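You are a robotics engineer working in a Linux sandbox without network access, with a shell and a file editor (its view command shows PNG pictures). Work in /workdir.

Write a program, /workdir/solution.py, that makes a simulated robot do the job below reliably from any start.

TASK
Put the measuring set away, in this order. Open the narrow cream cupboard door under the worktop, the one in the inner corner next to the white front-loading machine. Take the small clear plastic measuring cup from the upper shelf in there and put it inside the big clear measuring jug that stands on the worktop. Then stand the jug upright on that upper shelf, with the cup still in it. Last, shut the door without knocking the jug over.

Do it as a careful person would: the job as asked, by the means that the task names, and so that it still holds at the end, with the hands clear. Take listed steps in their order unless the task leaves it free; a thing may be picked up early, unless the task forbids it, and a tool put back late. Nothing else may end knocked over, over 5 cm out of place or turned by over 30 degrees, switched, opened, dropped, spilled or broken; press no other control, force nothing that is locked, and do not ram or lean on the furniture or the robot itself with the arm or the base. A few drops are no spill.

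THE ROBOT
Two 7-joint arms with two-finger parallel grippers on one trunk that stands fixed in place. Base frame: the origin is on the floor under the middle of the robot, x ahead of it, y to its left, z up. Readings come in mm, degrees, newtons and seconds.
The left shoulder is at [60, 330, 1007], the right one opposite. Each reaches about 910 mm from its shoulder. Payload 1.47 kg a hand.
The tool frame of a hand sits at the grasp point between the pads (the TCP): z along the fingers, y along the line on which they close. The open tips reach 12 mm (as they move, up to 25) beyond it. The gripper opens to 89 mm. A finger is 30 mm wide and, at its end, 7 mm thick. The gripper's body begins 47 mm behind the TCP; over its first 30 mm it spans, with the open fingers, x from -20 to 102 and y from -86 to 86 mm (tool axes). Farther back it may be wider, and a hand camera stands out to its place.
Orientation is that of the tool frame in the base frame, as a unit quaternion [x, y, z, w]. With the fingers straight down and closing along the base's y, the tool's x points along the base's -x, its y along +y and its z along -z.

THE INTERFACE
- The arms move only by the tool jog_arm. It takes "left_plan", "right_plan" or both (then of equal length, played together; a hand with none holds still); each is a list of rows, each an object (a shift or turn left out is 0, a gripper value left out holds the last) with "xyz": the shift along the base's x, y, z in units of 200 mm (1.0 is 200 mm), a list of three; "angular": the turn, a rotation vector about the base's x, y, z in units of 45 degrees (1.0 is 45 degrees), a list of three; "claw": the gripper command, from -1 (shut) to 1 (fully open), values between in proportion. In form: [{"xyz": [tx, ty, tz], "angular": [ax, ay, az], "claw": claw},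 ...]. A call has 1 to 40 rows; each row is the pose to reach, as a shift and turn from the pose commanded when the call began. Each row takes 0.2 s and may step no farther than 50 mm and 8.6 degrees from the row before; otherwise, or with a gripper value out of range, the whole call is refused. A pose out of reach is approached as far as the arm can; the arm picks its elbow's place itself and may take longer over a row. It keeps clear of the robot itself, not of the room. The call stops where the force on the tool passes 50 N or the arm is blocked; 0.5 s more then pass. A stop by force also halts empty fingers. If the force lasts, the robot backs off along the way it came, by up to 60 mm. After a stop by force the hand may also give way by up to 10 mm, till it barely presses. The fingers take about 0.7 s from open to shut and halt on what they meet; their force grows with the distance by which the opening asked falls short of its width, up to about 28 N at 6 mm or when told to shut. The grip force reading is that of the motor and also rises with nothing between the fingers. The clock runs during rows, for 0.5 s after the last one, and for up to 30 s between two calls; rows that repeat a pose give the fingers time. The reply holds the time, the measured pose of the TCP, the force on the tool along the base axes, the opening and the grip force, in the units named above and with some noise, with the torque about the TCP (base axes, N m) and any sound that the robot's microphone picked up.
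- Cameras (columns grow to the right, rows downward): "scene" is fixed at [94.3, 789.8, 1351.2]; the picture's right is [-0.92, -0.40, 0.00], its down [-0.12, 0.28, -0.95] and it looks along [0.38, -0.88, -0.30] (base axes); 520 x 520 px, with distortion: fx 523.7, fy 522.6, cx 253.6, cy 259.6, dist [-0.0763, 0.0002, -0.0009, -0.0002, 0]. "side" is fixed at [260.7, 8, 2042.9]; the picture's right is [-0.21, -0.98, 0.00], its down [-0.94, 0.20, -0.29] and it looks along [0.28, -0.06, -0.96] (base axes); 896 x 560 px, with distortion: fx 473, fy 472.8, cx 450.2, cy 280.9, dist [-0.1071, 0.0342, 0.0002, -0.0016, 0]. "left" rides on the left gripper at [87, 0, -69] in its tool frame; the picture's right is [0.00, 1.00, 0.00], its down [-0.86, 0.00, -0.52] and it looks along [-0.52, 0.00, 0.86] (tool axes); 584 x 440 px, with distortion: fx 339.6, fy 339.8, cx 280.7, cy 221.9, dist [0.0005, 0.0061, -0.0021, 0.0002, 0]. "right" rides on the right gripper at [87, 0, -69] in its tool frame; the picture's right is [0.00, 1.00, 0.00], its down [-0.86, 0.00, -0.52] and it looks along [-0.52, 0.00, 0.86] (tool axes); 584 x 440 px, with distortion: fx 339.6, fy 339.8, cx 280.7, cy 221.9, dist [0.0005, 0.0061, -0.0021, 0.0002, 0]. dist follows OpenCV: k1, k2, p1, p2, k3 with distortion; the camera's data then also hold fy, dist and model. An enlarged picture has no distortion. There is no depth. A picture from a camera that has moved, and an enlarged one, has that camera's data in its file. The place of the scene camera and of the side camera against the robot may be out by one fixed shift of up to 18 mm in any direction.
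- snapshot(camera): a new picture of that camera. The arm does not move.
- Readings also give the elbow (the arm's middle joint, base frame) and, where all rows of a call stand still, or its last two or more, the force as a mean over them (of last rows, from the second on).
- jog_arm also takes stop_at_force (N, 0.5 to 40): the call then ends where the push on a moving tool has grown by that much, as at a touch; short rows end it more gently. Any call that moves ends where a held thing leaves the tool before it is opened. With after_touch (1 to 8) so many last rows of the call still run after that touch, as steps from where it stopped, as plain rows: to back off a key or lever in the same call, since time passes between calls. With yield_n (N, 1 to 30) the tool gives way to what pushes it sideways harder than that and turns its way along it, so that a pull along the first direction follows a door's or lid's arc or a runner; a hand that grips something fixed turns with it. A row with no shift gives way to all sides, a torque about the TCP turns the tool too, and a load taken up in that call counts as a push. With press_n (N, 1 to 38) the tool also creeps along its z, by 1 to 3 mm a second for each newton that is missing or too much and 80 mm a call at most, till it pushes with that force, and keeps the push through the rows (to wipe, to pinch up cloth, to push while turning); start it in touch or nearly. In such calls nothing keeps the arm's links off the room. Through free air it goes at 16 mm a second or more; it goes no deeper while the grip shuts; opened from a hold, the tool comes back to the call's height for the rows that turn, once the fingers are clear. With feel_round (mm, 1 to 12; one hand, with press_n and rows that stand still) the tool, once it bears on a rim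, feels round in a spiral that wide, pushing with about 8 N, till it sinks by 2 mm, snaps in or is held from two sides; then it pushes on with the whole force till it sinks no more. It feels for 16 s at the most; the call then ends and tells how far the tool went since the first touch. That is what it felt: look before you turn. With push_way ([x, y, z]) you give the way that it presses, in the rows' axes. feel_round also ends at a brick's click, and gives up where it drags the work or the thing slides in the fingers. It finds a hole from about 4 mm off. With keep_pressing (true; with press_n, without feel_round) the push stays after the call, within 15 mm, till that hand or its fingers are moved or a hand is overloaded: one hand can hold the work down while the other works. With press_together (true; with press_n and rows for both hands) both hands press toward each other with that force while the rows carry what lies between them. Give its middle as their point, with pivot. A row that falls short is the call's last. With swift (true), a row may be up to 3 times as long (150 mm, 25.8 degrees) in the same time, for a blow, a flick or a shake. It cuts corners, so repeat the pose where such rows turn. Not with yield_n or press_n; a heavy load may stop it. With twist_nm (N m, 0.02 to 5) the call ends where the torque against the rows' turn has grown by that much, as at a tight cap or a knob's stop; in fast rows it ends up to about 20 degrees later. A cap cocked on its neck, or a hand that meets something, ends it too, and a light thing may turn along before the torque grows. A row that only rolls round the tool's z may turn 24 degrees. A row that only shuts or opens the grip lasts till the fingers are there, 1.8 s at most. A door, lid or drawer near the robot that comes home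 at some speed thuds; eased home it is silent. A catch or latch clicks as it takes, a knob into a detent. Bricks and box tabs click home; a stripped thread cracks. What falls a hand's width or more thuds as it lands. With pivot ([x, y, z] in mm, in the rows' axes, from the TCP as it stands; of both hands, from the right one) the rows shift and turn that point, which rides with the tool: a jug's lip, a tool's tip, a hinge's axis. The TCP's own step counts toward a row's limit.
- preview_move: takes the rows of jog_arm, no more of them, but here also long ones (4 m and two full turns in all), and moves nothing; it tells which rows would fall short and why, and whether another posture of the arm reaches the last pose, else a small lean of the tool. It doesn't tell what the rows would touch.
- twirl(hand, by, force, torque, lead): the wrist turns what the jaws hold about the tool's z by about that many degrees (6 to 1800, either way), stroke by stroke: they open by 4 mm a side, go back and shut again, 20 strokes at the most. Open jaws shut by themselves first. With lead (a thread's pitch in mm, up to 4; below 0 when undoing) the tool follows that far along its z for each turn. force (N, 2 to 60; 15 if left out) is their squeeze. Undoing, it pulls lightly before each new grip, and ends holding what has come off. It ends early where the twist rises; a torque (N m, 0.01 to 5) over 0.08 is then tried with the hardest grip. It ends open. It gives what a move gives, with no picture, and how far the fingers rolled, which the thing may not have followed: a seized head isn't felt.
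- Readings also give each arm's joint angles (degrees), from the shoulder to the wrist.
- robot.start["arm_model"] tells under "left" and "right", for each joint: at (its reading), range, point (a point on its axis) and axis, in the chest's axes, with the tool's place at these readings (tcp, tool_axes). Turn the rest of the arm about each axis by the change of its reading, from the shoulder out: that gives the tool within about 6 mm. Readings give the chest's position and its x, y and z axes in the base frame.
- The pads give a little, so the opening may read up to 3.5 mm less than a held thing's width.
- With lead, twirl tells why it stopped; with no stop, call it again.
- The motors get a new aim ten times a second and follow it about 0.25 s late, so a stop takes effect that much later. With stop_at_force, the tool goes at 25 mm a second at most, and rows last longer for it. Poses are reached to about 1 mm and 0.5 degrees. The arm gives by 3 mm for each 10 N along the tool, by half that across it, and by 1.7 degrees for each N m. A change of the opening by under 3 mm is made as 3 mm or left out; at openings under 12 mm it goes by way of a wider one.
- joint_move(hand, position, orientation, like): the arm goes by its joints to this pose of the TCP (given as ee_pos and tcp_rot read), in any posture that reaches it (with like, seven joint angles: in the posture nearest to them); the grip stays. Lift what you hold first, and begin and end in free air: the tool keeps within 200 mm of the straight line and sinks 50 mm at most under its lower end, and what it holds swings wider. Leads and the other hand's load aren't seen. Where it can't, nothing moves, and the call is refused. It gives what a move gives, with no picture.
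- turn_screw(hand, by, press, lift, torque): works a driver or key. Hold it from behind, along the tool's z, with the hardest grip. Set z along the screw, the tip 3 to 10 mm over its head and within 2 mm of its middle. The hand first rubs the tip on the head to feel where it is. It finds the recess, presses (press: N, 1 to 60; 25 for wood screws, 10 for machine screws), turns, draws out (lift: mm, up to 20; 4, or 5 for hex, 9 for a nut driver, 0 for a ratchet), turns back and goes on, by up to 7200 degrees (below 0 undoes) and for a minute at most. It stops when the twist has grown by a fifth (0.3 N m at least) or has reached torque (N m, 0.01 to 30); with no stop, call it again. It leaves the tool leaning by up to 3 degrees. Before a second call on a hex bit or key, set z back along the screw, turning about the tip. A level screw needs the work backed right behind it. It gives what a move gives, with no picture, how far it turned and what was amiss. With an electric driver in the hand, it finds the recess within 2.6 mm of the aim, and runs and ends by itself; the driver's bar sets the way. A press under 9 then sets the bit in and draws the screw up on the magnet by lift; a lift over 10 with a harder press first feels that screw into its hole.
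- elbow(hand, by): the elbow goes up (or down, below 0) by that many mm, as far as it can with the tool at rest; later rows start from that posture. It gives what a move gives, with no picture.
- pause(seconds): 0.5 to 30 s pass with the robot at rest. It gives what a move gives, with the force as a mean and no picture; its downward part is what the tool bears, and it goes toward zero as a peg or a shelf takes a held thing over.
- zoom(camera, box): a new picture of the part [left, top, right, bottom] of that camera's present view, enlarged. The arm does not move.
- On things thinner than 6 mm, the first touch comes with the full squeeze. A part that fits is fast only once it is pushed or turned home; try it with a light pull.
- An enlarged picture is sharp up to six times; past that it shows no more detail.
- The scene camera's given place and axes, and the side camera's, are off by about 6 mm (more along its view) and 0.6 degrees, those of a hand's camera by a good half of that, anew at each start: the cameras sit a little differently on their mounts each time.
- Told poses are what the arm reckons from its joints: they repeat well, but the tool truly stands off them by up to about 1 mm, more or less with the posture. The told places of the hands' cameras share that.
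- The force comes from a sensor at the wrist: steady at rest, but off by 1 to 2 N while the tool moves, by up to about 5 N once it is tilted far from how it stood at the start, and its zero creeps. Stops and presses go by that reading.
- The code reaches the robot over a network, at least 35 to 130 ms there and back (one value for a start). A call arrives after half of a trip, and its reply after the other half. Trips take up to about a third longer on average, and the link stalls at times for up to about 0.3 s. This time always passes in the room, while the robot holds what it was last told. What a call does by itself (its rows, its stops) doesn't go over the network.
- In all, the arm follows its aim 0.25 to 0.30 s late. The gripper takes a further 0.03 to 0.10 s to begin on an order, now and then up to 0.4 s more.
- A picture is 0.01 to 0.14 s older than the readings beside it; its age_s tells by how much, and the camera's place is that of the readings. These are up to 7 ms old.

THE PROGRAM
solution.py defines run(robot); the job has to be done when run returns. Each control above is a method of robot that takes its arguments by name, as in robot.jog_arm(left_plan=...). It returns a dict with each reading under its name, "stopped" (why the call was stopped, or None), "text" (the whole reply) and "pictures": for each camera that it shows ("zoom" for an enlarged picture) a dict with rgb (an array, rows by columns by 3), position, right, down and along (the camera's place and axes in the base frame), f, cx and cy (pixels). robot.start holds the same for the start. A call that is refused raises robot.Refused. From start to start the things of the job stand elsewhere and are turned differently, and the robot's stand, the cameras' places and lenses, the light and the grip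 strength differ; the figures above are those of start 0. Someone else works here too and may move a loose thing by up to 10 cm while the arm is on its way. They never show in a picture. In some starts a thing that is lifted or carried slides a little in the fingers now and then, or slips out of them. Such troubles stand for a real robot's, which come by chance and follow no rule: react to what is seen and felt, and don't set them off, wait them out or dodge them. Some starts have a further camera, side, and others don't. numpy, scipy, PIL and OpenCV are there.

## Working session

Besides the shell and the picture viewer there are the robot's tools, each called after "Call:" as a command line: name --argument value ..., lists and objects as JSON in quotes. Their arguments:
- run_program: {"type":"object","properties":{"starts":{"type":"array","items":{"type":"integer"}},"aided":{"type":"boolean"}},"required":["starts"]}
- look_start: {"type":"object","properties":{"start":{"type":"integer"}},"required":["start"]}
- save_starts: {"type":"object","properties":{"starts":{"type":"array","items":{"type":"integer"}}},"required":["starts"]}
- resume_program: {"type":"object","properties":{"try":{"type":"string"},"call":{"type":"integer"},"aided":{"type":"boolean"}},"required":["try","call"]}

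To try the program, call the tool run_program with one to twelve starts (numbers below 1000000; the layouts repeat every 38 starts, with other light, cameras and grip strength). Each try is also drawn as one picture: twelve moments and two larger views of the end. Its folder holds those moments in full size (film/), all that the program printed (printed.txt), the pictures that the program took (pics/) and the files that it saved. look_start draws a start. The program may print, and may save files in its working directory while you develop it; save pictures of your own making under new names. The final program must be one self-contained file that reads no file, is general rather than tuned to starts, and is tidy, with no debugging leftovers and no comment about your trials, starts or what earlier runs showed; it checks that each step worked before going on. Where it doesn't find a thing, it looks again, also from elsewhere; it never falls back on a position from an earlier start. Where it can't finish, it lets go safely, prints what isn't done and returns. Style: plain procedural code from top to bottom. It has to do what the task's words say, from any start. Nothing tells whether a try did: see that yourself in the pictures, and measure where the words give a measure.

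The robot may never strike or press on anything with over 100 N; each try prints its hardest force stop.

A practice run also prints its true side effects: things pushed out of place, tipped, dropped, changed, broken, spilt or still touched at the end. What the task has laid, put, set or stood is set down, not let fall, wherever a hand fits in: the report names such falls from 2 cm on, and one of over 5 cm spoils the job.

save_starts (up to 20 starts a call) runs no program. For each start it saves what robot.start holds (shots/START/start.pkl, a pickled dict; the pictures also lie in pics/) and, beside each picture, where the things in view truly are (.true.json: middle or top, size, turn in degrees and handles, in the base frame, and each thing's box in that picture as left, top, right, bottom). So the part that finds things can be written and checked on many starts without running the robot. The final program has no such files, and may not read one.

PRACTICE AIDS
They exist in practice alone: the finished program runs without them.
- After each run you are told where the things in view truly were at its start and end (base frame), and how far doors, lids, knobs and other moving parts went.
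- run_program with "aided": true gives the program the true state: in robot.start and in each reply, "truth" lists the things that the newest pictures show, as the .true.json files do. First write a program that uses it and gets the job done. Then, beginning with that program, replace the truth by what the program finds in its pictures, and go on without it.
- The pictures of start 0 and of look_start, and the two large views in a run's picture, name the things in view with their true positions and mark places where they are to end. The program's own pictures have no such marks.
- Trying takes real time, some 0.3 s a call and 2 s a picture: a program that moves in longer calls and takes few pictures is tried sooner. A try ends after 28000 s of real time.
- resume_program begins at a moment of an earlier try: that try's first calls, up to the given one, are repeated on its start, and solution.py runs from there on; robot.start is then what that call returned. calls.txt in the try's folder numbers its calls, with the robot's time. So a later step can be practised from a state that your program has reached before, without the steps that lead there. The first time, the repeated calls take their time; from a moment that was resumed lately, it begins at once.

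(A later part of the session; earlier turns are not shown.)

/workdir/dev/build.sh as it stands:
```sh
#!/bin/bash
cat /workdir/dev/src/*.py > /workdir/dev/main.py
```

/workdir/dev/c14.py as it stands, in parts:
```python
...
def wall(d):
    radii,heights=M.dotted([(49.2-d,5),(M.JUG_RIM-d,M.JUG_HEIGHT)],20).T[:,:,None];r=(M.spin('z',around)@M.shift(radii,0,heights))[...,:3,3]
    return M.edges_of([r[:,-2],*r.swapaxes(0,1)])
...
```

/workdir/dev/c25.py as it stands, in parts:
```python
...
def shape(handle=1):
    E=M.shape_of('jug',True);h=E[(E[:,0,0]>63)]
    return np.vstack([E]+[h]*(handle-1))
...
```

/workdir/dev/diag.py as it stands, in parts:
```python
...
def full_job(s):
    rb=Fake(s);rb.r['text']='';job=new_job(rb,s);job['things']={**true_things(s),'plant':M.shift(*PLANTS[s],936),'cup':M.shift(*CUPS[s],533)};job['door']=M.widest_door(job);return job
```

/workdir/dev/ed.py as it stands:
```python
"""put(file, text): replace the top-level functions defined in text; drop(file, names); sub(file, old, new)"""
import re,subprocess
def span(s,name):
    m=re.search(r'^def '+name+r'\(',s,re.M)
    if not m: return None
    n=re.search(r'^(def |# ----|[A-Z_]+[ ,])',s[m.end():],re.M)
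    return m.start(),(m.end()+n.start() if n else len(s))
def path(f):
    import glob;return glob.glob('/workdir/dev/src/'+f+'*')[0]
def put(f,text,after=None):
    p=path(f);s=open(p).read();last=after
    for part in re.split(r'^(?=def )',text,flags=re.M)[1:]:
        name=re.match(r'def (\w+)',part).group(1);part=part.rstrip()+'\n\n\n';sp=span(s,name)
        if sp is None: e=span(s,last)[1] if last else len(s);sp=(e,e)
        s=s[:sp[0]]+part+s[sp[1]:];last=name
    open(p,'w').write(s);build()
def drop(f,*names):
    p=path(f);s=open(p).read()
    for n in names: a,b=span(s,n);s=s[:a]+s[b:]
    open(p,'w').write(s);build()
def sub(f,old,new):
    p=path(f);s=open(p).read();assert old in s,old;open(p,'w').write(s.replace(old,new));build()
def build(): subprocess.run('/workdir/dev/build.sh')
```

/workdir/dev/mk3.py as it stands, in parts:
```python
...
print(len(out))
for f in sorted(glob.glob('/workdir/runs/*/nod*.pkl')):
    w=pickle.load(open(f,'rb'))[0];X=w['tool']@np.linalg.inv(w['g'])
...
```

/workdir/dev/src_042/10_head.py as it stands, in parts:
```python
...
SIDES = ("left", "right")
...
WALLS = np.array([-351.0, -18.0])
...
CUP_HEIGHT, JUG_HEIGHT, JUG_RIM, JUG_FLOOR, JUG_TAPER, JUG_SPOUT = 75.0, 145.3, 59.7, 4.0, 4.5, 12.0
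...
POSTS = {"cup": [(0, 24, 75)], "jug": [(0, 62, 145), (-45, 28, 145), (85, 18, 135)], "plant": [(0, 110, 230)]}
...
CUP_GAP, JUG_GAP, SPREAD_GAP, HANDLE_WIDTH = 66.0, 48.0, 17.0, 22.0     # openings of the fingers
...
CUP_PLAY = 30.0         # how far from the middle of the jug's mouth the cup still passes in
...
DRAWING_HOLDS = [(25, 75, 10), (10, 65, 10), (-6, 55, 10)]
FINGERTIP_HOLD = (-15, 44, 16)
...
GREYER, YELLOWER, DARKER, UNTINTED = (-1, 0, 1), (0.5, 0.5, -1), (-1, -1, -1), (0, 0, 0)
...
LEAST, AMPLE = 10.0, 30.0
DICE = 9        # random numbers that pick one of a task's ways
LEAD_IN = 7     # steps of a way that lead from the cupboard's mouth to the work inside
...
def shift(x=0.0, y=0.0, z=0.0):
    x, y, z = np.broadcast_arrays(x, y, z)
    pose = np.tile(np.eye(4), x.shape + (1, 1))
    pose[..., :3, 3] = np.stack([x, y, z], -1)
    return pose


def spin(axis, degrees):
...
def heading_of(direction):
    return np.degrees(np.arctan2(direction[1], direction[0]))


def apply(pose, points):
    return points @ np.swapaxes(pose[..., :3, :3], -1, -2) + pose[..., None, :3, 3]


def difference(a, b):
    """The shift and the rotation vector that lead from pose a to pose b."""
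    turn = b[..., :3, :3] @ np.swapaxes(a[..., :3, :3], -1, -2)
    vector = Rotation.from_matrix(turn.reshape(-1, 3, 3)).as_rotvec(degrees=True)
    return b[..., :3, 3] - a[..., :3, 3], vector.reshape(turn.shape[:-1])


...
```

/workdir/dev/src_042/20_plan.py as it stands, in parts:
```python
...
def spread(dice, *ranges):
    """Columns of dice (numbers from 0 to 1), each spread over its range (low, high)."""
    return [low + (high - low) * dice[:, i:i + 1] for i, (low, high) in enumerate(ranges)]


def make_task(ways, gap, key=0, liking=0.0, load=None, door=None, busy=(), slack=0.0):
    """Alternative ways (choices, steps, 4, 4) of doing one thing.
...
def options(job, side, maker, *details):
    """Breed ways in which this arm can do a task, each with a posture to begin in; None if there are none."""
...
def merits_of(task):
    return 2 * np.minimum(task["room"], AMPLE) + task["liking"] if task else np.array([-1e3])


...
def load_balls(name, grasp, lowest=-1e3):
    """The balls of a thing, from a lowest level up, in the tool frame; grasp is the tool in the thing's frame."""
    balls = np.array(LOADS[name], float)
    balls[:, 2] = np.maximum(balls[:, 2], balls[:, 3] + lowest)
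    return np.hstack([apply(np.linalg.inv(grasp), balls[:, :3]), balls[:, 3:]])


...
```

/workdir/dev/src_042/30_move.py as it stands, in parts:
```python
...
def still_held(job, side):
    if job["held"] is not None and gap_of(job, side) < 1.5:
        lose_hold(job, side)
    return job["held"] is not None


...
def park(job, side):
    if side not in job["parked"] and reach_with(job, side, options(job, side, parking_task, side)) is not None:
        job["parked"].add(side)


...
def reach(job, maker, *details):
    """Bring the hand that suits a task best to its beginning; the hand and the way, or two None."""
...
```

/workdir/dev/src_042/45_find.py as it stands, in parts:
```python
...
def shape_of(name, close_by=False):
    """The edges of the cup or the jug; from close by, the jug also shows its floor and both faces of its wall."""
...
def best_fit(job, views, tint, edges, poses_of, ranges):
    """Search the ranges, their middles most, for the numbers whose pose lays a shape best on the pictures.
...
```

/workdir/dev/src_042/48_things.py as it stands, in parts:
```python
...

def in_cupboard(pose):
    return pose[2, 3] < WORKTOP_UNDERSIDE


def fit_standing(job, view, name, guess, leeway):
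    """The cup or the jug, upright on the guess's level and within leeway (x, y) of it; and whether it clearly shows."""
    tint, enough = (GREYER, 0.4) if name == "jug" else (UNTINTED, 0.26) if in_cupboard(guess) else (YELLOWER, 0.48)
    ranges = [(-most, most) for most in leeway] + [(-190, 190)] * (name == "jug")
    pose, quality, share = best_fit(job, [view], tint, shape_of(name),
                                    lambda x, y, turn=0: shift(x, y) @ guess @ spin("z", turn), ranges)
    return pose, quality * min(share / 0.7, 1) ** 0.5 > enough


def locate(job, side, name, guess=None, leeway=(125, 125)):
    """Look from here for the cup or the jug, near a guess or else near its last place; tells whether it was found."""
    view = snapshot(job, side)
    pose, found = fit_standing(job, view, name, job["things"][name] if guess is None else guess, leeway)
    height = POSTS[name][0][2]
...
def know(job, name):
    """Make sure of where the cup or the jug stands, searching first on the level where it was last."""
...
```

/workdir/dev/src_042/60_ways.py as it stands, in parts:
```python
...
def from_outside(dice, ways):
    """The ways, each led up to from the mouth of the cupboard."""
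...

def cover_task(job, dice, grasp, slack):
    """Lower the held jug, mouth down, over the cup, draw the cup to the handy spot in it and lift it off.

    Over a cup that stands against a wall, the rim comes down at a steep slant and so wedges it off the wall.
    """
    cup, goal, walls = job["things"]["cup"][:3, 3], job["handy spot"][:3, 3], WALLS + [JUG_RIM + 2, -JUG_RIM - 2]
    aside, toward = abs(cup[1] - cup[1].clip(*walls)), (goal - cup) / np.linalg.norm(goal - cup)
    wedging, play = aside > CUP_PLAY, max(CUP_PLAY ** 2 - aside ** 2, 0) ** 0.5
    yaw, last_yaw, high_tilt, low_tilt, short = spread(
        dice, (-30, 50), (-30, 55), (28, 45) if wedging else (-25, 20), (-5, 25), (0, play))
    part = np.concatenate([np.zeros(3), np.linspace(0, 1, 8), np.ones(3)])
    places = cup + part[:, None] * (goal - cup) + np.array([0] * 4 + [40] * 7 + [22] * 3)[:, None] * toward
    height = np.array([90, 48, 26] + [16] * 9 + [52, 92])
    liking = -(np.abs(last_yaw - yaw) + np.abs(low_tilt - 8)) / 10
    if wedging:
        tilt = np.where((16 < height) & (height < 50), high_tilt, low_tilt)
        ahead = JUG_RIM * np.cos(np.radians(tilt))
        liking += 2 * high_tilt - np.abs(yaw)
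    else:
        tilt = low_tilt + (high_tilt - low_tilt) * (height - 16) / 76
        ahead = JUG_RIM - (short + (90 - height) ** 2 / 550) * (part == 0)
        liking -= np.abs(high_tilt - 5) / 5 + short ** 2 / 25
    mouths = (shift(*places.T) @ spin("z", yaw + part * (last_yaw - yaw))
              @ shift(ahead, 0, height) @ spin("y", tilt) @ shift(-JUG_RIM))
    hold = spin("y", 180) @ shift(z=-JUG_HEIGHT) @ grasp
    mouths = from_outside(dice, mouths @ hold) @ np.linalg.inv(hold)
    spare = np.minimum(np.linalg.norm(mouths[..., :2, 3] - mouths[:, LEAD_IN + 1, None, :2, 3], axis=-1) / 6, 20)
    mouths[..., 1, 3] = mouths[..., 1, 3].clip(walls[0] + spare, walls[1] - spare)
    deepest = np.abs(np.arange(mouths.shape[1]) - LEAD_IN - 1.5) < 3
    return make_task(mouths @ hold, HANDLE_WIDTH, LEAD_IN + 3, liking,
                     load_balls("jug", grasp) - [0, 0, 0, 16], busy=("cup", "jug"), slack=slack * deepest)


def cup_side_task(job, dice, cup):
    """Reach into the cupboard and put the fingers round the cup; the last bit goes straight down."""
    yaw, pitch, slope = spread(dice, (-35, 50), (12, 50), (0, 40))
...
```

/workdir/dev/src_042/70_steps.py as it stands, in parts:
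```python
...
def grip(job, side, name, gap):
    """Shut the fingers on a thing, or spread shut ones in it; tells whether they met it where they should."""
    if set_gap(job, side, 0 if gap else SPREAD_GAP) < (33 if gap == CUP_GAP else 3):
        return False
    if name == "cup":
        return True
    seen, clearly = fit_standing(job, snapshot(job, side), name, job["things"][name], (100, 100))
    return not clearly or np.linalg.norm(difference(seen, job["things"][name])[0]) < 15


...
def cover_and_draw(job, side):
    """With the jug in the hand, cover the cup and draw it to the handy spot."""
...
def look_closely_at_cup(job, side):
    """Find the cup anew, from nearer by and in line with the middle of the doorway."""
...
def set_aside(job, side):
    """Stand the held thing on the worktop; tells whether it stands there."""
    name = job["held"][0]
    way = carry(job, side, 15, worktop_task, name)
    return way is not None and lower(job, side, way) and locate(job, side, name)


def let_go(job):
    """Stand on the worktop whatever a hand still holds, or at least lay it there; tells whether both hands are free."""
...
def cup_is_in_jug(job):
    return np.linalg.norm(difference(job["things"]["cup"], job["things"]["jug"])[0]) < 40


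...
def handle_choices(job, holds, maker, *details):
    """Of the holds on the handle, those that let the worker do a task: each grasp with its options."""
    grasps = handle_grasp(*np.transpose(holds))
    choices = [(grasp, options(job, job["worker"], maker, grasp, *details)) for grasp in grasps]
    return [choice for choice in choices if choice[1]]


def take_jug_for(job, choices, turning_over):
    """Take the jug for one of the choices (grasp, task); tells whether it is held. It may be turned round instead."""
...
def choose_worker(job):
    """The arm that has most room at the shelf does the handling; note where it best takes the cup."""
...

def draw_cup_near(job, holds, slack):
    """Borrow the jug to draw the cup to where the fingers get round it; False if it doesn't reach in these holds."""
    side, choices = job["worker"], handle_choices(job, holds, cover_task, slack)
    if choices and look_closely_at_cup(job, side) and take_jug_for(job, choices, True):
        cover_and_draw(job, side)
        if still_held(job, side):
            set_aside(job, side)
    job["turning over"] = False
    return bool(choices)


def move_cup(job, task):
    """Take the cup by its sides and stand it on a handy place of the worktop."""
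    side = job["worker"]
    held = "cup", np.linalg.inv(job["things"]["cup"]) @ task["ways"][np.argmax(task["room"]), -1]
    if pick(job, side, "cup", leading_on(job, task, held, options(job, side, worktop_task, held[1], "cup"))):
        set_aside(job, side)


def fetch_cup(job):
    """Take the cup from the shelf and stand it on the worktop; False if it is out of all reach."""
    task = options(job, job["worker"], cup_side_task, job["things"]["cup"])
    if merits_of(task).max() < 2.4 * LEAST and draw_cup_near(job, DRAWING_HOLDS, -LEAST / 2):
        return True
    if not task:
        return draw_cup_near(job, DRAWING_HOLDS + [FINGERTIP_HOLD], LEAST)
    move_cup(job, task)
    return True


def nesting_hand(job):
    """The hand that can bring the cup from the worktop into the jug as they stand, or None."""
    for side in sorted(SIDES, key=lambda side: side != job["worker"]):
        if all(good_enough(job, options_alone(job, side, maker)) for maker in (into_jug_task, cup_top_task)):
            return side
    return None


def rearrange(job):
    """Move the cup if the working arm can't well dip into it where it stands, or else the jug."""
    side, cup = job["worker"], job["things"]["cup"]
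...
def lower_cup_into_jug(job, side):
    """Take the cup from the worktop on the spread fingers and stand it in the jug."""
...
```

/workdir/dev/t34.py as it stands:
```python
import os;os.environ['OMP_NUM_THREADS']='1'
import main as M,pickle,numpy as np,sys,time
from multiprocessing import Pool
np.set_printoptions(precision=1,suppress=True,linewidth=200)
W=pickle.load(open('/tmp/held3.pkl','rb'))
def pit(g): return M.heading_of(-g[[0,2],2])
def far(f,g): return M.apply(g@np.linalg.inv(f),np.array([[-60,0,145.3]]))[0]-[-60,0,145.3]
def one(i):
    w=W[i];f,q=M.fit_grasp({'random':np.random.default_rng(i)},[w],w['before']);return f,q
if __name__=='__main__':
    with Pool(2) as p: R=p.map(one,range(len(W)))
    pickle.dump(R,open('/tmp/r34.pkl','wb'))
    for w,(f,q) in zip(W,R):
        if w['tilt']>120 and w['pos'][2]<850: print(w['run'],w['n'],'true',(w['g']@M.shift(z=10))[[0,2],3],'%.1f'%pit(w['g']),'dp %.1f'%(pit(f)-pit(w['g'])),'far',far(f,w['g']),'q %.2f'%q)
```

```bash
cd /workdir/dev; sed -i "s#runs/\*/nod#runs/031*/nod#" mk3.py; python3 mk3.py; time python3 t34.py
```

```text
140
185
324
036_start68 132 true [91.5 64.5] 10.0 dp -0.8 far [-0.6  0.  -1.5] q 0.60
036_start68 134 true [91.3 64.5] 11.0 dp -2.1 far [-1.8  0.7 -5. ] q 0.56
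036_start68 138 true [91.6 64. ] 10.0 dp -0.7 far [ 0.3  0.6 -1.1] q 0.64
036_start68 141 true [92.1 64.1] 11.0 dp -2.0 far [-1.   0.4 -5.4] q 0.58
036_start68 143 true [91.7 64.8] 10.0 dp -1.0 far [-0.2  0.7 -1.6] q 0.60
041_start51 135 true [95.4 65.6] 6.0 dp -0.4 far [-0.2 -0.9 -0.5] q 0.58
041_start51 137 true [95.1 64.9] 6.0 dp 0.2 far [ 0.7 -2.4  0.4] q 0.61
041_start51 142 true [95.5 65.7] 10.0 dp -2.5 far [-1.4 -2.6 -4.8] q 0.74
041_start51 145 true [95.1 65. ] 13.0 dp -1.8 far [-1.  -1.2 -4. ] q 0.62
041_start51 148 true [95.7 65.4] 13.0 dp -1.4 far [-0.2 -1.6 -2.5] q 0.66
043_start128 82 true [94.7 64. ] 10.0 dp -2.3 far [-3.2 -2.3 -6.1] q 0.56
043_start128 85 true [94.8 64.2] 10.0 dp -2.2 far [-2.8 -1.7 -6.2] q 0.56
043_start128 89 true [94.7 63.9] 9.0 dp -1.0 far [-1.1 -1.5 -1.9] q 0.57
043_start128 92 true [94.8 64.3] 10.0 dp -1.9 far [-2.3 -2.  -3.9] q 0.58
043_start128 94 true [94.4 63.6] 9.0 dp -0.8 far [-1.3 -1.7 -2. ] q 0.52
043_start131 83 true [94.1 64.1] 3.0 dp -2.7 far [-4.2 -0.9 -3.1] q 0.60
043_start131 86 true [94.2 64.7] 10.0 dp -3.5 far [-5.1 -1.2 -8.7] q 0.49
043_start131 94 true [93.8 63.7] 9.0 dp -1.8 far [-3.4 -2.5 -4.7] q 0.58
043_start131 98 true [93.9 64.5] 10.0 dp -2.7 far [-4.3 -2.1 -6.4] q 0.58
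043_start131 101 true [93.3 63.6] 14.0 dp -2.1 far [-4.2 -1.7 -6.5] q 0.60
043_start131 103 true [94.4 63.2] 14.0 dp -2.2 far [-3.6 -0.8 -7.3] q 0.68
031_start108 105 true [91.3 64.5] 11.8 dp -0.3 far [-0.5  0.6 -0.1] q 0.67
031_start108 117 true [92.  63.9] 11.4 dp -0.8 far [ 0.6  0.7 -2.2] q 0.68
031_start108 128 true [92.3 64.4] 16.3 dp -0.3 far [0.2 0.4 0.5] q 0.63
031_start108 139 true [92.2 64.5] 16.6 dp -0.8 far [-0.7  0.7 -0.6] q 0.57
031_start108 153 true [92.4 63.9] 20.4 dp -0.5 far [-0.5  1.5 -1.7] q 0.63
031_start108 164 true [92.3 63.9] 24.9 dp -0.3 far [0.7 1.3 6. ] q 0.62
031_start74 128 true [92.8 65.8] 9.8 dp -2.1 far [-0.4  0.6 -0.8] q 0.54
031_start74 139 true [92.8 65.5] 9.5 dp -1.7 far [-0.4  0.9 -0.3] q 0.57
031_start74 152 true [92.9 66.5] 10.2 dp -1.8 far [-1.4  0.6 -3.8] q 0.54
031_start74 163 true [93.7 66.2] 10.1 dp -1.9 far [ 0.5 -0.3  1.3] q 0.53
030_start108 75 true [ 82.4 108.3] -18.3 dp -1.9 far [ -2.5 -71.4   4.3] q 0.30
030_start40 140 true [84.1 41.3] -15.0 dp -1.6 far [-0.9  1.3 -0.5] q 0.63
030_start40 142 true [82.5 39.3] -14.9 dp -2.0 far [-2.3  0.1 -2. ] q 0.69
030_start40 146 true [83.7 39.4] -11.7 dp -1.3 far [-0.4 -0.9  0.4] q 0.73
030_start40 149 true [84.5 40.8] -11.2 dp -2.2 far [-1.4  0.7 -0.1] q 0.63
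030_start57 67 true [95.1 43.2] -15.0 dp 0.6 far [ 0.8 -0.   1.1] q 0.69
030_start57 71 true [95.1 42.6] -15.8 dp 1.5 far [ 2.7 -0.1  3. ] q 0.54
030_start57 75 true [95. 43.] -15.3 dp -1.4 far [0.8 1.3 2.1] q 0.74
030_start57 80 true [95.8 42.8] -14.6 dp -2.1 far [0.1 1.  0. ] q 0.82
030_start57 83 true [94.6 42.7] -15.0 dp -0.1 far [0.7 0.4 1.6] q 0.61
030_start57 86 true [95.5 42.5] -15.3 dp -1.7 far [1.1 1.2 2.1] q 0.66
030_start69 187 true [94.6 65.9] 3.9 dp 0.4 far [-2.1 -0.4  0.9] q 0.71
030_start69 190 true [95.  66.5] 4.1 dp 0.2 far [ 1.  -4.1  1.3] q 0.60
030_start69 192 true [94.9 65.7] 3.5 dp 0.7 far [ 1.4 -2.2  2.4] q 0.62
030_start69 197 true [95.  65.9] 9.5 dp -1.0 far [-0.8 -0.7 -1.3] q 0.66
030_start69 200 true [94.9 60.4] 11.1 dp -4.0 far [-4.8  0.5 -2.2] q 0.60
030_start70 70 true [94.4 65.3] 10.5 dp -1.5 far [-1.7 -0.3 -3.5] q 0.64
030_start70 72 true [93.7 65.1] 12.3 dp -1.3 far [-1.8  0.8 -2.8] q 0.65
030_start70 76 true [94.2 65.5] 12.6 dp -1.8 far [-1.7  0.4 -3.5] q 0.67
030_start70 79 true [94.1 64.9] 12.0 dp -0.9 far [-1.   1.1 -2.2] q 0.65
030_start70 81 true [93.8 64.6] 12.1 dp -1.2 far [-1.4  1.1 -3. ] q 0.62
030_start73 102 true [93.5 64.3] 9.5 dp -1.2 far [-0.7  0.2 -4.4] q 0.56
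030_start73 105 true [93.2 64.9] 10.1 dp -1.7 far [-0.4  1.3 -1.1] q 0.58
030_start73 110 true [93.2 64.4] 10.0 dp -1.5 far [-0.7  0.4 -2.6] q 0.61
030_start73 113 true [93.2 64.4] 9.6 dp -1.5 far [-1.  -0.4 -2.4] q 0.56
030_start74 113 true [95.5 56.5] -6.0 dp -1.5 far [ 1.8 -1.  -2.9] q 0.58
030_start74 115 true [95.2 56.9] -5.9 dp 0.1 far [1.  1.4 0.8] q 0.68
030_start74 120 true [95.  56.3] -6.7 dp -1.0 far [ 0.5  1.2 -1.4] q 0.67
030_start74 123 true [94.6 56.6] -6.2 dp 0.6 far [0.8 1.3 1.7] q 0.64
030_start74 126 true [95.1 56.2] -6.6 dp -0.9 far [ 2.4 -1.3 -1.5] q 0.58
real	2m49.912s
user	5m18.768s
sys	0m13.968s
```

```bash
cd /workdir/runs; grep -l "lose_hold\|left the tool" */printed.txt | tr '\n' ' '; echo; ls -d 02[5-9]* 03* 04* | wc -l; for f in $(grep -l "left the tool" 02[5-9]*/printed.txt 03*/printed.txt 04*/printed.txt); do echo "== $f"; grep -B7 -A9 "left the tool" $f | grep -v "options\|route\|snapshot" | cut -c1-230; done | head -120
```

```text
020_start22/printed.txt 022_start4/printed.txt 023_start4/printed.txt 029_start78/printed.txt 030_start40/printed.txt 030_start69/printed.txt 041_start64/printed.txt 043_start133/printed.txt 
91
== 029_start78/printed.txt
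>> cover_and_draw right 0
<< cover_and_draw None
>> set_aside right
  [55] jog_arm {'right_plan': 4} t 168.8 p [ -48.5 -528.6 1085.6] F [ 0.9 -0.9 -2.4] gap 21.1  
  [56] jog_arm {'right_plan': 32} t 171.6 p [ -48.1 -504.4 1099.2] F [ 1.2 -0.8 -0.7] gap 0.0 STOP stopped in row 9 (right hand): the held thing left the tool; the commanded pose is now the measured one 
>> lose_hold right
<< lose_hold None
<< set_aside False
<< draw_cup_near True
<< fetch_cup True
>> search jug 936.0 0
  [57] jog_arm {'right_plan': 4} t 173.8 p [ -44.1 -517.4 1136.9] F [ 1.  -1.  -0.4] gap 0.0  ['heard: thud, thud']
== 030_start40/printed.txt
  [232] jog_arm {'right_plan': 10} t 678.0 p [ -84.42 -479.15 1122.2 ] F [-2.18 -4.32 -2.3 ] gap 22.1  
<< pick True
   FIT[233] measure_grasp  [   8.33 -519.78 1021.82] yaw 156 tilt 2 q 0.63 share 0.75 
   GRASP[233] moved 6 error 7 sure True true pads [92.42 -0.41 89.98] pitch 35
  [234] jog_arm {'right_plan': 9} t 684.4 p [-193.36 -364.63 1081.5 ] F [-1.9  -4.88 -0.6 ] gap 0.0 STOP stopped in row 9 (right hand): the held thing left the tool; the commanded pose is now the measured one ['heard: thud, thud, 
>> lose_hold right
<< lose_hold None
>> search jug 936.0 0
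  [235] jog_arm {'right_plan': 5} t 686.9 p [-235.95 -323.08 1086.9 ] F [-1.9 -4.6 -0.6] gap 0.0  ['heard: thud']
  [236] jog_arm {'right_plan': 1} t 688.6 p [-235.95 -323.08 1086.9 ] F [-1.97 -4.81 -0.4 ] gap 88.8  
  [237] jog_arm {'right_plan': 11} t 691.5 p [-197.7  -291.45 1344.7 ] F [-2.74 -5.73 -1.  ] gap 88.8  
== 030_start69/printed.txt
  [47] jog_arm {'right_plan': 2} t 137.3 p [ 114.7 -328.9 1151.3] F [ 0.2  0.2 -0.1] gap 48.1  
  [48] jog_arm {'right_plan': 6, 'stop_at_force': 4} t 141.8 p [ 124.  -326.  1061.2] F [-0.2  0.6 -0.2] gap 48.1  
>> grip right jug 48.0
  [49] jog_arm {'right_plan': 1} t 143.2 p [ 123.7 -326.2 1061.1] F [-0.1 -0.1  0.1] gap 6.0  
   FIT[50] fit_standing jug [ 131.3 -269.9  936. ] yaw -8 tilt 0 q 0.57 share 0.49 | true [ 131.1 -270.1] z 936.0 yaw -10 tilt 1
<< grip True
  [51] jog_arm {'right_plan': 9} t 146.9 p [ 116.7 -327.8 1142.7] F [ 0.   0.  -0.1] gap 0.0 STOP stopped in row 8 (right hand): the held thing left the tool; the commanded pose is now the measured one 
>> lose_hold right
<< lose_hold None
<< pick False
<< restage_jug None
<< draw_cup_near True
<< fetch_cup True
>> search jug 936.0 0
== 043_start133/printed.txt
  [134] jog_arm {'right_plan': 2} t 323.0 p [-174.83 -329.79  997.5 ] F [ 0.35 -0.07 -1.7 ] gap 22.0  
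  [136] jog_arm {'right_plan': 3} t 324.3 p [-174.98 -330.64  998.3 ] F [ 0.56 -0.29 -1.  ] gap 22.0  
  [138] jog_arm {'right_plan': 2} t 325.5 p [-174.41 -329.51  996.7 ] F [ 0.35  0.07 -1.2 ] gap 22.0  
   FIT[138] fit_grasp  [-92.59  -0.69  14.99] yaw 1 tilt 25 q 0.27 share 0.54 
   GRASP[133] moved 0 error 53 sure True true pads [78.44 -0.39 50.96] pitch -88
  [139] jog_arm {'right_plan': 36} t 335.0 p [ -48.64 -535.35 1041.8 ] F [1.77 0.49 0.8 ] gap 0.0 STOP stopped in row 30 (right hand): the held thing left the tool; the commanded pose is now the measured one 
>> lose_hold right
<< lose_hold None
<< set_aside False
<< draw_cup_near True
<< fetch_cup True
>> search jug 936.0 0
  [140] jog_arm {'right_plan': 5} t 337.2 p [-104.43 -553.09 1026.2 ] F [1.91 0.91 1.1 ] gap 0.0  
```

```bash
cd /workdir/dev; cat > t35.py <<'EOF'
import glob,re,numpy as np
def nums(s): return np.array(re.findall(r'-?\d+\.?\d*',s),float)
G={}
for f in sorted(glob.glob('/workdir/runs/0[234]*/printed.txt')):
    if int(f.split('/')[3][:3])<28: continue
    L=open(f).read().split('\n')
    for i,l in enumerate(L):
        m=re.match(r'\s+FIT\[(\d+)\] fit_standing (\w*) ?\[(.*?)\] yaw (\S+) tilt (\S+) q (\S+) share (\S+) \| true \[(.*?)\] z (\S+) (?:yaw (\S+))? ?tilt (\S+)',l)
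        if not m: continue
        n,name,p,yaw,tilt,q,sh,tp,tz,tyaw,tt=m.groups();p=nums(p);e=np.linalg.norm(p[:2]-nums(tp));q=float(q)*min(float(sh)/.7,1)**.5
        dy=abs((float(yaw)-float(tyaw)+180)%360-180) if tyaw else 0
        final=not(i+1<len(L) and ' zoom' in L[i+1]);grip=L[i+1].startswith('<< grip')
        if not final: continue
        good=e<25 and dy<15 and abs(float(tz)-p[2])<20 and float(tt)<10
        G.setdefault((name,p[2]>800,grip,good),[]).append((round(q,2),f.split('/')[3],n,int(e),int(dy),tt))
for k in sorted(G):
    v=sorted(G[k]);print(k,len(v),np.percentile([x[0] for x in v],[0,2,10,50,100]));print('    ',v[:6] if k[3] else v[::-1][:8])
EOF
python3 t35.py
```

```text
('cup', np.False_, False, np.False_) 1 [0.11 0.11 0.11 0.11 0.11]
     [(0.11, '028_start15', '37', 82, 0, '0')]
('cup', np.False_, False, True) 201 [0.32 0.33 0.35 0.42 0.57]
     [(0.32, '030_start74', '90', 3, 0, '0'), (0.33, '028_start10', '36', 4, 0, '0'), (0.33, '029_start103', '68', 3, 0, '0'), (0.33, '029_start94', '42', 4, 0, '0'), (0.33, '029_start94', '73', 4, 0, '0'), (0.33, '030_start74', '60', 2, 0, '0')]
('cup', np.True_, False, True) 153 [0.53 0.55 0.62 0.75 1.06]
     [(0.53, '029_start90', '120', 3, 0, '0'), (0.53, '029_start92', '112', 0, 0, '0'), (0.53, '030_start57', '141', 2, 0, '0'), (0.55, '028_start26', '69', 1, 0, '0'), (0.55, '028_start3', '66', 3, 0, '0'), (0.55, '029_start94', '190', 1, 0, '0')]
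('jug', np.False_, False, np.False_) 6 [0.18  0.187 0.215 0.265 0.31 ]
     [(0.31, '029_start78', '75', 643, 22, '86'), (0.28, '029_start78', '83', 642, 15, '86'), (0.27, '043_start133', '162', 427, 154, '86'), (0.26, '030_start40', '252', 529, 49, '86'), (0.25, '043_start133', '172', 412, 154, '86'), (0.18, '030_start40', '260', 701, 123, '86')]
('jug', np.False_, False, True) 41 [0.57  0.594 0.68  0.75  0.91 ]
     [(0.57, '029_start99', '243', 3, 0, '0'), (0.6, '029_start101', '154', 10, 2, '0'), (0.63, '028_start3', '161', 4, 0, '0'), (0.63, '031_start108', '443', 6, 1, '0'), (0.68, '028_start15', '184', 9, 1, '0'), (0.69, '028_start6', '170', 1, 0, '0')]
('jug', np.True_, False, np.False_) 16 [0.19  0.19  0.195 0.26  0.6  ]
     [(0.6, '030_start40', '46', 11, 154, '0'), (0.29, '030_start40', '256', 556, 11, '86'), (0.28, '043_start133', '157', 33, 113, '86'), (0.28, '030_start40', '241', 582, 30, '86'), (0.27, '030_start40', '244', 567, 148, '86'), (0.26, '043_start133', '175', 591, 145, '86'), (0.26, '043_start133', '150', 309, 125, '86'), (0.26, '030_start40', '265', 571, 52, '86')]
('jug', np.True_, False, True) 315 [0.46 0.48 0.56 0.73 1.21]
     [(0.46, '029_start103', '195', 0, 1, '0'), (0.47, '030_start40', '161', 7, 2, '0'), (0.47, '041_start58', '141', 1, 0, '0'), (0.48, '028_start11', '105', 9, 1, '0'), (0.48, '029_start90', '56', 4, 1, '0'), (0.48, '030_start40', '125', 17, 1, '0')]
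('jug', np.True_, True, False) 6 [0.39  0.394 0.41  0.485 0.72 ]
     [(0.72, '029_start99', '126', 12, 131, '0'), (0.55, '029_start103', '47', 1, 39, '1'), (0.52, '043_start131', '56', 12, 161, '0'), (0.45, '030_start72', '143', 1, 129, '0'), (0.43, '029_start94', '55', 3, 35, '1'), (0.39, '030_start74', '104', 10, 17, '0')]
('jug', np.True_, True, True) 93 [0.33 0.37 0.42 0.57 0.79]
     [(0.33, '029_start95', '279', 14, 9, '0'), (0.37, '029_start78', '53', 15, 1, '0'), (0.37, '030_start67', '100', 1, 1, '0'), (0.39, '029_start95', '164', 16, 2, '0'), (0.39, '029_start95', '421', 13, 1, '0'), (0.39, '030_start40', '129', 12, 2, '0')]
```

```bash
cd /workdir/dev; md5sum main.py ../solution.py; cat t31.py; cat t20.py; cat diag.py; cat lint.py | head -40
```

```text
dd59d3aee1449944b1b758dc98a9d8e6  main.py
dd59d3aee1449944b1b758dc98a9d8e6  ../solution.py
exec(open('t20.py').read().split('for s in [int')[0])
an=M.aimed_anew
def aimed(job,side,name,task,way):
    R=job['trouble']
    if R.random()<0.2 and job['moves']<2:
        for _ in range(100):
            a=R.uniform(0,6.28);d=R.uniform(40,100);P=M.shift(d*np.cos(a),d*np.sin(a))@job['things'][name];x,y,z=P[:3,3]
            ok=(85<x<390 and -328<y<-41) if z<800 else x>(25 if name=='jug' else 5) and all(np.linalg.norm(P[:2,3]-o[:2,3])>M.POSTS[k][0][1]+M.POSTS[name][0][1]+40 for k,o in job['things'].items() if k!=name and o[2,3]>800)
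            if ok:
                job['things'][name]=P;job['moves']+=1;print(f'<{name}>{x:.0f},{y:.0f}',end='');return None
    return an(job,side,name,task,way)
M.aimed_anew=aimed;M.find_plant=lambda j,v:None
for s in [int(a) for a in sys.argv[1:]]:
    job=full_job(s%38);job['random']=np.random.default_rng(s);job['trouble']=np.random.default_rng(s+7);job['moves']=0;job['worker']=job['holder']=None;job['sure']={'cup':True,'jug':True};t=time.time();o=io.StringIO()
    try:
        with contextlib.redirect_stdout(o): ok=M.nest_cup(job) and M.shelve_jug(job)
    except Exception as e:
        import traceback;ok='CRASH '+traceback.format_exc()[-400:]
    print(s,ok,round(job['robot'].r['clock']),round(time.time()-t),o.getvalue().replace(' shelf [30, 30, 30]','S')[:300],flush=True)
"""offline flow test with a kinematic stand-in"""
from diag import *
import sys,io,contextlib
np.set_printoptions(precision=0,suppress=True,linewidth=200)
pr=M.plan_route
def plan(job,side,task):
    r=pr(job,side,task)
    if not r: print('X',end='')
    return r
M.plan_route=plan
def loc(job,side,name,*a): job['sure'][name]=True;return True
M.locate=loc
M.measure_grasp=lambda job,side:True
M.cup_on_fingers=lambda job,side:True
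M.snapshot=lambda job,side:None
M.fit_standing=lambda job,v,n,g,l:(g,True)
hc=M.handle_choices
def h(job,holds,maker,*d):
    r=hc(job,holds,maker,*d);print(' '+maker.__name__[:5],[round(t['room'].max()) for g,t in r],end='');return r
M.handle_choices=h
pk=M.pick
def pick(job,side,name,task):
    job['robot'].width=42 if task and task['gap']==66 else 8;print('|'+side[0].upper()+name,'' if task else 'NOTASK',end='');return pk(job,side,name,task)
M.pick=pick
rj=M.restage_jug
def restage(job,wish,w):
    job['robot'].width=8;a=M.difference(job['things']['jug'],wish);rj(job,wish,w);b=M.difference(job['things']['jug'],wish)
    print(f"|{job['holder'] and job['holder'][0]}RJ {np.linalg.norm(a[0]):.0f}/{a[1][2]:.0f}>{np.linalg.norm(b[0]):.0f}/{b[1][2]:.0f}",end='')
M.restage_jug=restage
for s in [int(a) for a in sys.argv[1:]]:
    job=full_job(s%38);job['random']=np.random.default_rng(s);job['worker']=job['holder']=None;job['sure']={'cup':True,'jug':True};t=time.time();o=io.StringIO()
    with contextlib.redirect_stdout(o): ok=M.nest_cup(job) and M.shelve_jug(job)
    print(s,ok,round(job['robot'].r['clock']),round(time.time()-t),o.getvalue()[:260],flush=True)
from sim import *
import inspect,re
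src=inspect.getsource(M.margins).replace('def margins','def parts').replace('least = np.min([','least = np.array([').replace('0.08)], 0)','0.08)])').replace('return least.reshape(postures.shape[:2])','return least.reshape((7,)+postures.shape[:2]),room.reshape(postures.shape[:2]+(-1,))')
exec(src,M.__dict__)
NAMES='room trunk other self1 self2 limit ease'.split()
def why(job,side,maker,*details,n=4):
    L=M.LEAST;M.LEAST=-500
    task=M.options_alone(job,side,maker,*details);M.LEAST=L
    if not task: print('none');return
    other=M.SIDES[side=='left'];P,l=M.parking_postures(job,job['random'].random((200,7)),other)
    job={**job,'reading':{**job['reading'],other+'_joint angles':P[np.argmax(l)]}}
    o=np.argsort(-task['room'])[:n]
    post,e=M.follow(job['arms'][side],task['begins'][o],task['ways'][o])
    p,room=M.parts(job,side,post,e,task['gap'],task['load'],task['door'],task['busy'])
    for i,k in enumerate(o):
        X=task['ways'][k,task['key']]
        print(side,round(task['room'][k]),' '.join(f'{NAMES[j]}={p[j,i].min():.0f}@{p[j,i].argmin()}' for j in range(7)),'ball',room[i].min(0).argmin(),'p',np.round(X[:3,3]).tolist(),'z',np.round(X[:3,2],2).tolist(),np.round(post[i,task['key']]).astype(int).tolist())
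from cups import *
def full_job(s):
    rb=Fake(s);rb.r['text']='';job=new_job(rb,s);job['things']={**true_things(s),'plant':M.shift(*PLANTS[s],936),'cup':M.shift(*CUPS[s],533)};job['door']=M.widest_door(job);return job
import ast,re,sys,builtins
s=open('main.py').read();t=ast.parse(s)
loads=[n.id for n in ast.walk(t) if isinstance(n,ast.Name) and isinstance(n.ctx,ast.Load)]
top=set()
for n in t.body:
    if isinstance(n,ast.FunctionDef): top.add(n.name)
    elif isinstance(n,ast.Assign): top|={x.id for x in ast.walk(n.targets[0]) if isinstance(x,ast.Name)}
    elif isinstance(n,(ast.Import,ast.ImportFrom)): top|={(a.asname or a.name) for a in n.names}
print('unused',[x for x in top if x not in loads and x!='run'])
for f in t.body:
    if isinstance(f,ast.FunctionDef):
        st={n.id for n in ast.walk(f) if isinstance(n,ast.Name) and isinstance(n.ctx,ast.Store)}|{n.arg for n in ast.walk(f) if isinstance(n,ast.arg)}
        ld={n.id for n in ast.walk(f) if isinstance(n,ast.Name) and isinstance(n.ctx,ast.Load)}
        u=st-ld-{'_'};m=ld-st-top-set(dir(builtins));sh=st&top
        if u or m or sh: print(f.name,'unused',u,'missing',m,'shadow',sh)
for i,l in enumerate(s.split('\n'),1):
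    if len(l)>120: print(i,len(l),l.strip())
print(len(s.split('\n')),'lines',len(re.findall(r'\n{4,}',s)),'big gaps')
```

```bash
cd /workdir/dev; python3 - <<'EOF'
from ed import *
put('48','''
def fit_standing(job, view, name, guess, leeway):
    """The cup or the jug, upright on the guess's level and within leeway (x, y) of it; and whether it clearly shows.

    A fainter outline will do where it confirms the thing's last place.
    """
    tint, enough = (GREYER, 0.37) if name == "jug" else (UNTINTED, 0.26) if in_cupboard(guess) else (YELLOWER, 0.46)
    ranges = [(-most, most) for most in leeway] + [(-190, 190)] * (name == "jug")
    pose, quality, share = best_fit(job, [view], tint, shape_of(name),
                                    lambda x, y, turn=0: shift(x, y) @ guess @ spin("z", turn), ranges)
    confirms = name in job["things"] and displacement(name, pose, job["things"][name]) < 25
    return pose, quality * min(share / 0.7, 1) ** 0.5 > enough * (0.8 if confirms else 1)
''')
put('48','''
def displacement(name, a, b):
    """How far any of a standing thing's posts lies apart between two poses."""
    feet = apply(np.array([a, b]), np.array(POSTS[name]) * [1, 0, 0])
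    return np.linalg.norm(feet[0] - feet[1], axis=1).max()
''',after='in_cupboard')
sub('70','difference(seen, job["things"][name])[0]) < 15','difference(seen, job["things"][name])[0]) < 25')
put('70','''
def draw_cup_near(job, holds, slack):
    """Borrow the jug to draw the cup to where the fingers get round it; False if it doesn't reach in these holds."""
    side, choices = job["worker"], handle_choices(job, holds, cover_task, slack)
    if choices and take_jug_for(job, choices, True):
        cover_and_draw(job, side)
        if still_held(job, side):
            set_aside(job, side)
    job["turning over"] = False
    return bool(choices)

def fetch_cup(job):
    """Take the cup from the shelf and stand it on the worktop, or draw it nearer; False if it is out of all reach."""
    side = job["worker"]
    task = options(job, side, cup_side_task, job["things"]["cup"])
    if merits_of(task).max() < 2.4 * LEAST:
        if not look_closely_at_cup(job, side) or draw_cup_near(job, DRAWING_HOLDS, -LEAST / 2):
            return True
        task = options(job, side, cup_side_task, job["things"]["cup"])
    if not task:
        return draw_cup_near(job, DRAWING_HOLDS + [FINGERTIP_HOLD], LEAST)
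    move_cup(job, task)
    return True

def nest_cup(job):
    """Bring the cup from the shelf into the jug."""
    patience = 20
    while let_go(job) and know(job, "jug") and know(job, "cup"):
        if job["worker"] is None:
            choose_worker(job)
        if cup_is_in_jug(job):
            del job["things"]["cup"]
            park(job, SIDES[job["worker"] == "left"])
            return True
        if patience <= 0:
            break
        patience -= 1
        if in_cupboard(job["things"]["cup"]):
            if not fetch_cup(job):
                patience -= 6
        elif side := nesting_hand(job):
            lower_cup_into_jug(job, side)
        else:
            rearrange(job)
    return False
''')
put('60','''
def cover_task(job, dice, grasp, slack):
    """Lower the held jug, mouth down, over the cup, draw the cup to the handy spot in it and lift it off.

    The rim passes high over the cup where it can, since the jug may hang lower than it seems to. Over a cup
    that stands against a wall, it comes down at a steep slant and so wedges the cup off the wall.
    """
    cup, goal, walls = job["things"]["cup"][:3, 3], job["handy spot"][:3, 3], WALLS + [JUG_RIM + 2, -JUG_RIM - 2]
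    aside, toward = abs(cup[1] - cup[1].clip(*walls)), (goal - cup) / np.linalg.norm(goal - cup)
    wedging, play = aside > CUP_PLAY, max(CUP_PLAY ** 2 - aside ** 2, 0) ** 0.5
    yaw, last_yaw, high_tilt, low_tilt, short, over = spread(
        dice, (-30, 50), (-30, 55), (28, 45) if wedging else (-25, 20), (-5, 25), (0, play), (18, 50))
    part = np.concatenate([np.zeros(3), np.linspace(0, 1, 8), np.ones(3)])
    places = cup + part[:, None] * (goal - cup) + np.array([0] * 4 + [40] * 7 + [22] * 3)[:, None] * toward
    height = np.array([CUP_HEIGHT, 48, 26] + [16] * 9 + [52, CUP_HEIGHT])
    height = height + over * (height == CUP_HEIGHT)
    liking = np.minimum(over, 40) - (np.abs(last_yaw - yaw) + np.abs(low_tilt - 8)) / 10
    if wedging:
        tilt = np.where((16 < height) & (height < 50), high_tilt, low_tilt)
        ahead = JUG_RIM * np.cos(np.radians(tilt))
        liking += 2 * high_tilt - np.abs(yaw)
    else:
        tilt = low_tilt + (high_tilt - low_tilt) * np.minimum(height - 16, 76) / 76
        ahead = JUG_RIM - (short + np.maximum(90 - height, 0) ** 2 / 550) * (part == 0)
        liking -= np.abs(high_tilt - 5) / 5 + short ** 2 / 25
    mouths = (shift(*places.T) @ spin("z", yaw + part * (last_yaw - yaw))
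              @ shift(ahead, 0, height) @ spin("y", tilt) @ shift(-JUG_RIM))
    hold = spin("y", 180) @ shift(z=-JUG_HEIGHT) @ grasp
    mouths = from_outside(dice, mouths @ hold) @ np.linalg.inv(hold)
    spare = np.minimum(np.linalg.norm(mouths[..., :2, 3] - mouths[:, LEAD_IN + 1, None, :2, 3], axis=-1) / 6, 20)
    mouths[..., 1, 3] = mouths[..., 1, 3].clip(walls[0] + spare, walls[1] - spare)
    deepest = np.abs(np.arange(mouths.shape[1]) - LEAD_IN - 1.5) < 3
    return make_task(mouths @ hold, HANDLE_WIDTH, LEAD_IN + 3, liking,
                     load_balls("jug", grasp) - [0, 0, 0, 16], busy=("cup", "jug"), slack=slack * deepest)
''')
sub('10','DICE = 9        #','DICE = 10       #')
EOF
python3 lint.py; cat cups.py | head -20
cat > t36.py <<'EOF'
import os;os.environ['OMP_NUM_THREADS']='1'
from diag import *
import sys
np.set_printoptions(precision=0,suppress=True,linewidth=200)
for s in map(int,sys.argv[1:]):
    job=full_job(s);job['random']=np.random.default_rng(s);job['sure']={};M.choose_worker(job);h=job['worker']
    t=M.options(job,h,M.cup_side_task,job['things']['cup'])
    if M.merits_of(t).max()>=24: continue
    c=M.handle_choices(job,M.DRAWING_HOLDS,M.cover_task,-5);tag=''
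    if not c and not t: c=M.handle_choices(job,M.DRAWING_HOLDS+[M.FINGERTIP_HOLD],M.cover_task,10);tag='slack'
    o=[]
    for g,k in c:
        b=np.argmax(M.merits_of(k));X=k['ways'][b]@np.linalg.inv(g);far=M.apply(X,np.array([[-60,0,145.3]]))[:,0]
        o.append(f"p{M.heading_of(-g[[0,2],2]):.0f} room {k['room'][b]:.0f}/{k['room'].max():.0f} over {far[7,2]-533-75:.0f} m {M.merits_of(k).max():.0f}")
    print(s,h,job['things']['cup'][:2,3],tag,' | '.join(o),flush=True)
EOF
(python3 t36.py $(seq 0 2 37) > o1.txt 2>&1 &  python3 t36.py $(seq 1 2 37) > o2.txt 2>&1; wait); cat o1.txt o2.txt | sort -n
```

```text
unused []
look_task unused {'job'} missing set() shadow set()
cup_side_task unused {'job'} missing set() shadow set()
shelf_task unused {'job'} missing set() shadow set()
worked unused set() missing {'refusal'} shadow set()
1772 lines 0 big gaps
CUPS={0: (211, -133), 1: (211, -175), 2: (296, -218), 3: (255, -108), 4: (148, -123), 5: (296, -106), 6: (315, -308), 7: (293, -89), 8: (293, -308), 9: (349, -306), 10: (379, -219), 11: (119, -50), 12: (328, -281), 13: (293, -120), 14: (340, -244), 15: (209, -319), 16: (337, -127), 17: (222, -315), 18: (351, -224), 19: (388, -310), 20: (200, -194), 21: (97, -105), 22: (194, -205), 23: (308, -306), 24: (110, -163), 25: (265, -124), 26: (163, -87), 27: (331, -130), 28: (242, -124), 29: (100, -252), 30: (244, -260), 31: (291, -166), 32: (281, -328), 33: (152, -153), 34: (139, -171), 35: (291, -100), 36: (210, -84), 37: (166, -278)}
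PLANTS={0: (194, -436), 1: (420, -425), 2: (300, -490), 3: (300, -600), 4: (300, -470), 5: (295, -510), 6: (420, -425), 7: (290, -355), 8: (215, -430), 9: (300, -635), 10: (295, -255), 11: (230, -445), 12: (305, -575), 13: (285, -485), 14: (305, -570), 15: (290, -315), 16: (280, -470), 17: (440, -440), 18: (315, -575), 19: (300, -495), 20: (300, -275), 21: (300, -540), 22: (285, -325), 23: (300, -485), 24: (285, -510), 25: (285, -305), 26: (290, -300), 27: (305, -490), 28: (295, -540), 29: (290, -495), 30: (290, -585), 31: (300, -605), 32: (485, -435), 33: (295, -485), 34: (460, -435), 35: (295, -470), 36: (295, -500), 37: (295, -510)}
2 right [ 296. -218.] slack p-6 room 17/18 over 50 m 37 | p-15 room 30/34 over 49 m 69
5 right [ 296. -106.]  p25 room 36/46 over 44 m 98 | p10 room 37/44 over 46 m 98 | p-6 room 31/40 over 44 m 98
6 right [ 315. -308.]  p25 room 28/29 over 43 m 89 | p10 room 31/32 over 40 m 94 | p-6 room 31/33 over 49 m 96
7 right [293. -89.]  p25 room 34/46 over 37 m 90 | p10 room 38/50 over 41 m 98 | p-6 room 30/40 over 49 m 89
8 right [ 293. -308.]  p25 room 28/29 over 37 m 89 | p10 room 31/32 over 42 m 96 | p-6 room 32/35 over 49 m 96
9 right [ 349. -306.] slack 
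10 right [ 379. -219.]  p25 room 24/26 over 38 m 82 | p10 room 30/33 over 40 m 96 | p-6 room 29/29 over 29 m 71
11 right [119. -50.]  p25 room 30/33 over 49 m 99 | p10 room 31/35 over 49 m 99 | p-6 room 33/35 over 40 m 99
12 right [ 328. -281.]  p25 room 17/23 over 44 m 51 | p10 room 20/31 over 47 m 77 | p-6 room 30/32 over 43 m 91
13 left [ 293. -120.]  p25 room 36/40 over 45 m 98 | p10 room 34/38 over 45 m 99 | p-6 room 38/42 over 48 m 97
14 right [ 340. -244.]  p25 room 30/44 over 39 m 86 | p10 room 30/41 over 39 m 95 | p-6 room 32/38 over 46 m 89
15 right [ 209. -319.]  p25 room 29/29 over 40 m 95 | p10 room 30/31 over 42 m 98 | p-6 room 30/34 over 46 m 98
16 right [ 337. -127.]  p25 room 28/39 over 33 m 86 | p10 room 31/40 over 33 m 89 | p-6 room 34/39 over 43 m 86
17 right [ 222. -315.]  p25 room 29/29 over 43 m 94 | p10 room 30/32 over 48 m 98 | p-6 room 31/34 over 44 m 98
18 right [ 351. -224.]  p25 room 28/40 over 31 m 82 | p10 room 33/37 over 40 m 98 | p-6 room 26/27 over 29 m 74
19 right [ 388. -310.] slack p-15 room 14/14 over 43 m 47
21 right [  97. -105.]  p25 room 32/57 over 49 m 93 | p10 room 37/58 over 47 m 96 | p-6 room 49/57 over 50 m 98
23 right [ 308. -306.]  p25 room 29/29 over 37 m 82 | p10 room 30/32 over 40 m 97 | p-6 room 30/33 over 45 m 95
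27 right [ 331. -130.]  p25 room 32/37 over 41 m 98 | p10 room 34/39 over 43 m 99 | p-6 room 31/40 over 40 m 91
28 right [ 242. -124.]  p25 room 34/38 over 42 m 86 | p10 room 30/40 over 39 m 92 | p-6 room 37/40 over 43 m 98
31 right [ 291. -166.]  p25 room 34/41 over 47 m 97 | p10 room 33/46 over 40 m 99 | p-6 room 33/44 over 40 m 93
32 right [ 281. -328.]  p25 room 17/17 over 43 m 120 | p10 room 19/20 over 35 m 127
35 right [ 291. -100.]  p25 room 32/41 over 42 m 96 | p10 room 36/49 over 41 m 99 | p-6 room 34/50 over 46 m 91
36 right [210. -84.]  p25 room 32/41 over 43 m 95 | p10 room 32/48 over 44 m 98 | p-6 room 39/53 over 42 m 98
```

```bash
cd /workdir/dev; python3 - <<'EOF'
from ed import *
sub('60','liking = np.minimum(over, 40) - (','liking = 1.5 * np.minimum(over, 40) - (')
EOF
(timeout 560 python3 t20.py 14 9 32 21 > o1.txt 2>&1 &  timeout 560 python3 t20.py 19 17 10 2 11 > o2.txt 2>&1; wait); cat o1.txt o2.txt; python3 t32.py
```

```text
14 True 254 68  cover [39, 38, 36]|Rjug |Rcup |Rcup  shelf [30, 30, 30]|Rjug 
9 False 27 94  cover [] cover [] cover [] cover [] cover [] cover []
32 True 258 72  cover [20]|Rjug |Rcup |Rcup  shelf [30, 30, 30]|Rjug 
21 True 272 72  cover [57, 58, 58]|rRJ 199/-64>0/0 cover [55, 58, 58]|Rjug |Rcup |Rcup  shelf [30, 30, 30]|Rjug 
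19 True 284 104  cover [] cover [14]|Rjug |Rcup |Rcup  shelf [30, 30, 30]|Rjug 
17 True 259 68  cover [29, 31, 32]|Rjug |Rcup |Rcup  shelf [30, 30, 30]|Rjug 
10 True 316 84  cover [26, 34, 28]|rRJ 381/125>3/20 cover [27, 34, 28]|Rjug |Rcup |Rcup  shelf [30, 30, 30]|Rjug 
2 True 225 73  cover [] cover [18, 33]|Rjug |Rcup |Rcup  shelf [30, 30, 30]|Rjug 
11 True 303 54  cover [33, 34, 35]|rRJ 163/101>0/0 cover [34, 34, 34]|Rjug |Rcup |Rcup  shelf [30, 30, 30]|Rjug 
57 [ 332.6 -204.3] -174 True 0.398 0.96
65 [ 329.2 -216.2] 178 True 0.505 1.00
66 [ 322.  -210.8] -175 True 0.512 1.00
86 [ 331.8 -204.1] -174 True 0.392 1.00
93 [ 327.2 -219. ] 178 True 0.533 1.00
94 [ 323.4 -215. ] -177 True 0.487 1.00
112 [ 333.  -204.6] -174 True 0.371 1.00
119 [ 326.4 -212.5] -177 True 0.407 1.00
120 [ 325.2 -212.1] -177 True 0.426 1.00
138 [ 334.8 -208.4] -176 True 0.442 1.00
168 [ 285.1 -182.1] -165 True 0.375 1.00
192 [ 284.6 -182.5] -166 True 0.383 1.00
217 [ 285.4 -182.4] -166 True 0.406 1.00
241 [ 284.7 -182.1] -166 True 0.394 1.00
262 [ 284.4 -182.4] -165 True 0.396 0.99
285 [ 285.7 -182.3] -166 True 0.381 1.00
```

```bash
cd /workdir/dev; cp -r src src_045; cp main.py ../solution.py; md5sum ../solution.py
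```

```text
46e568ed7577d357deb5f344f0640a38  ../solution.py
```

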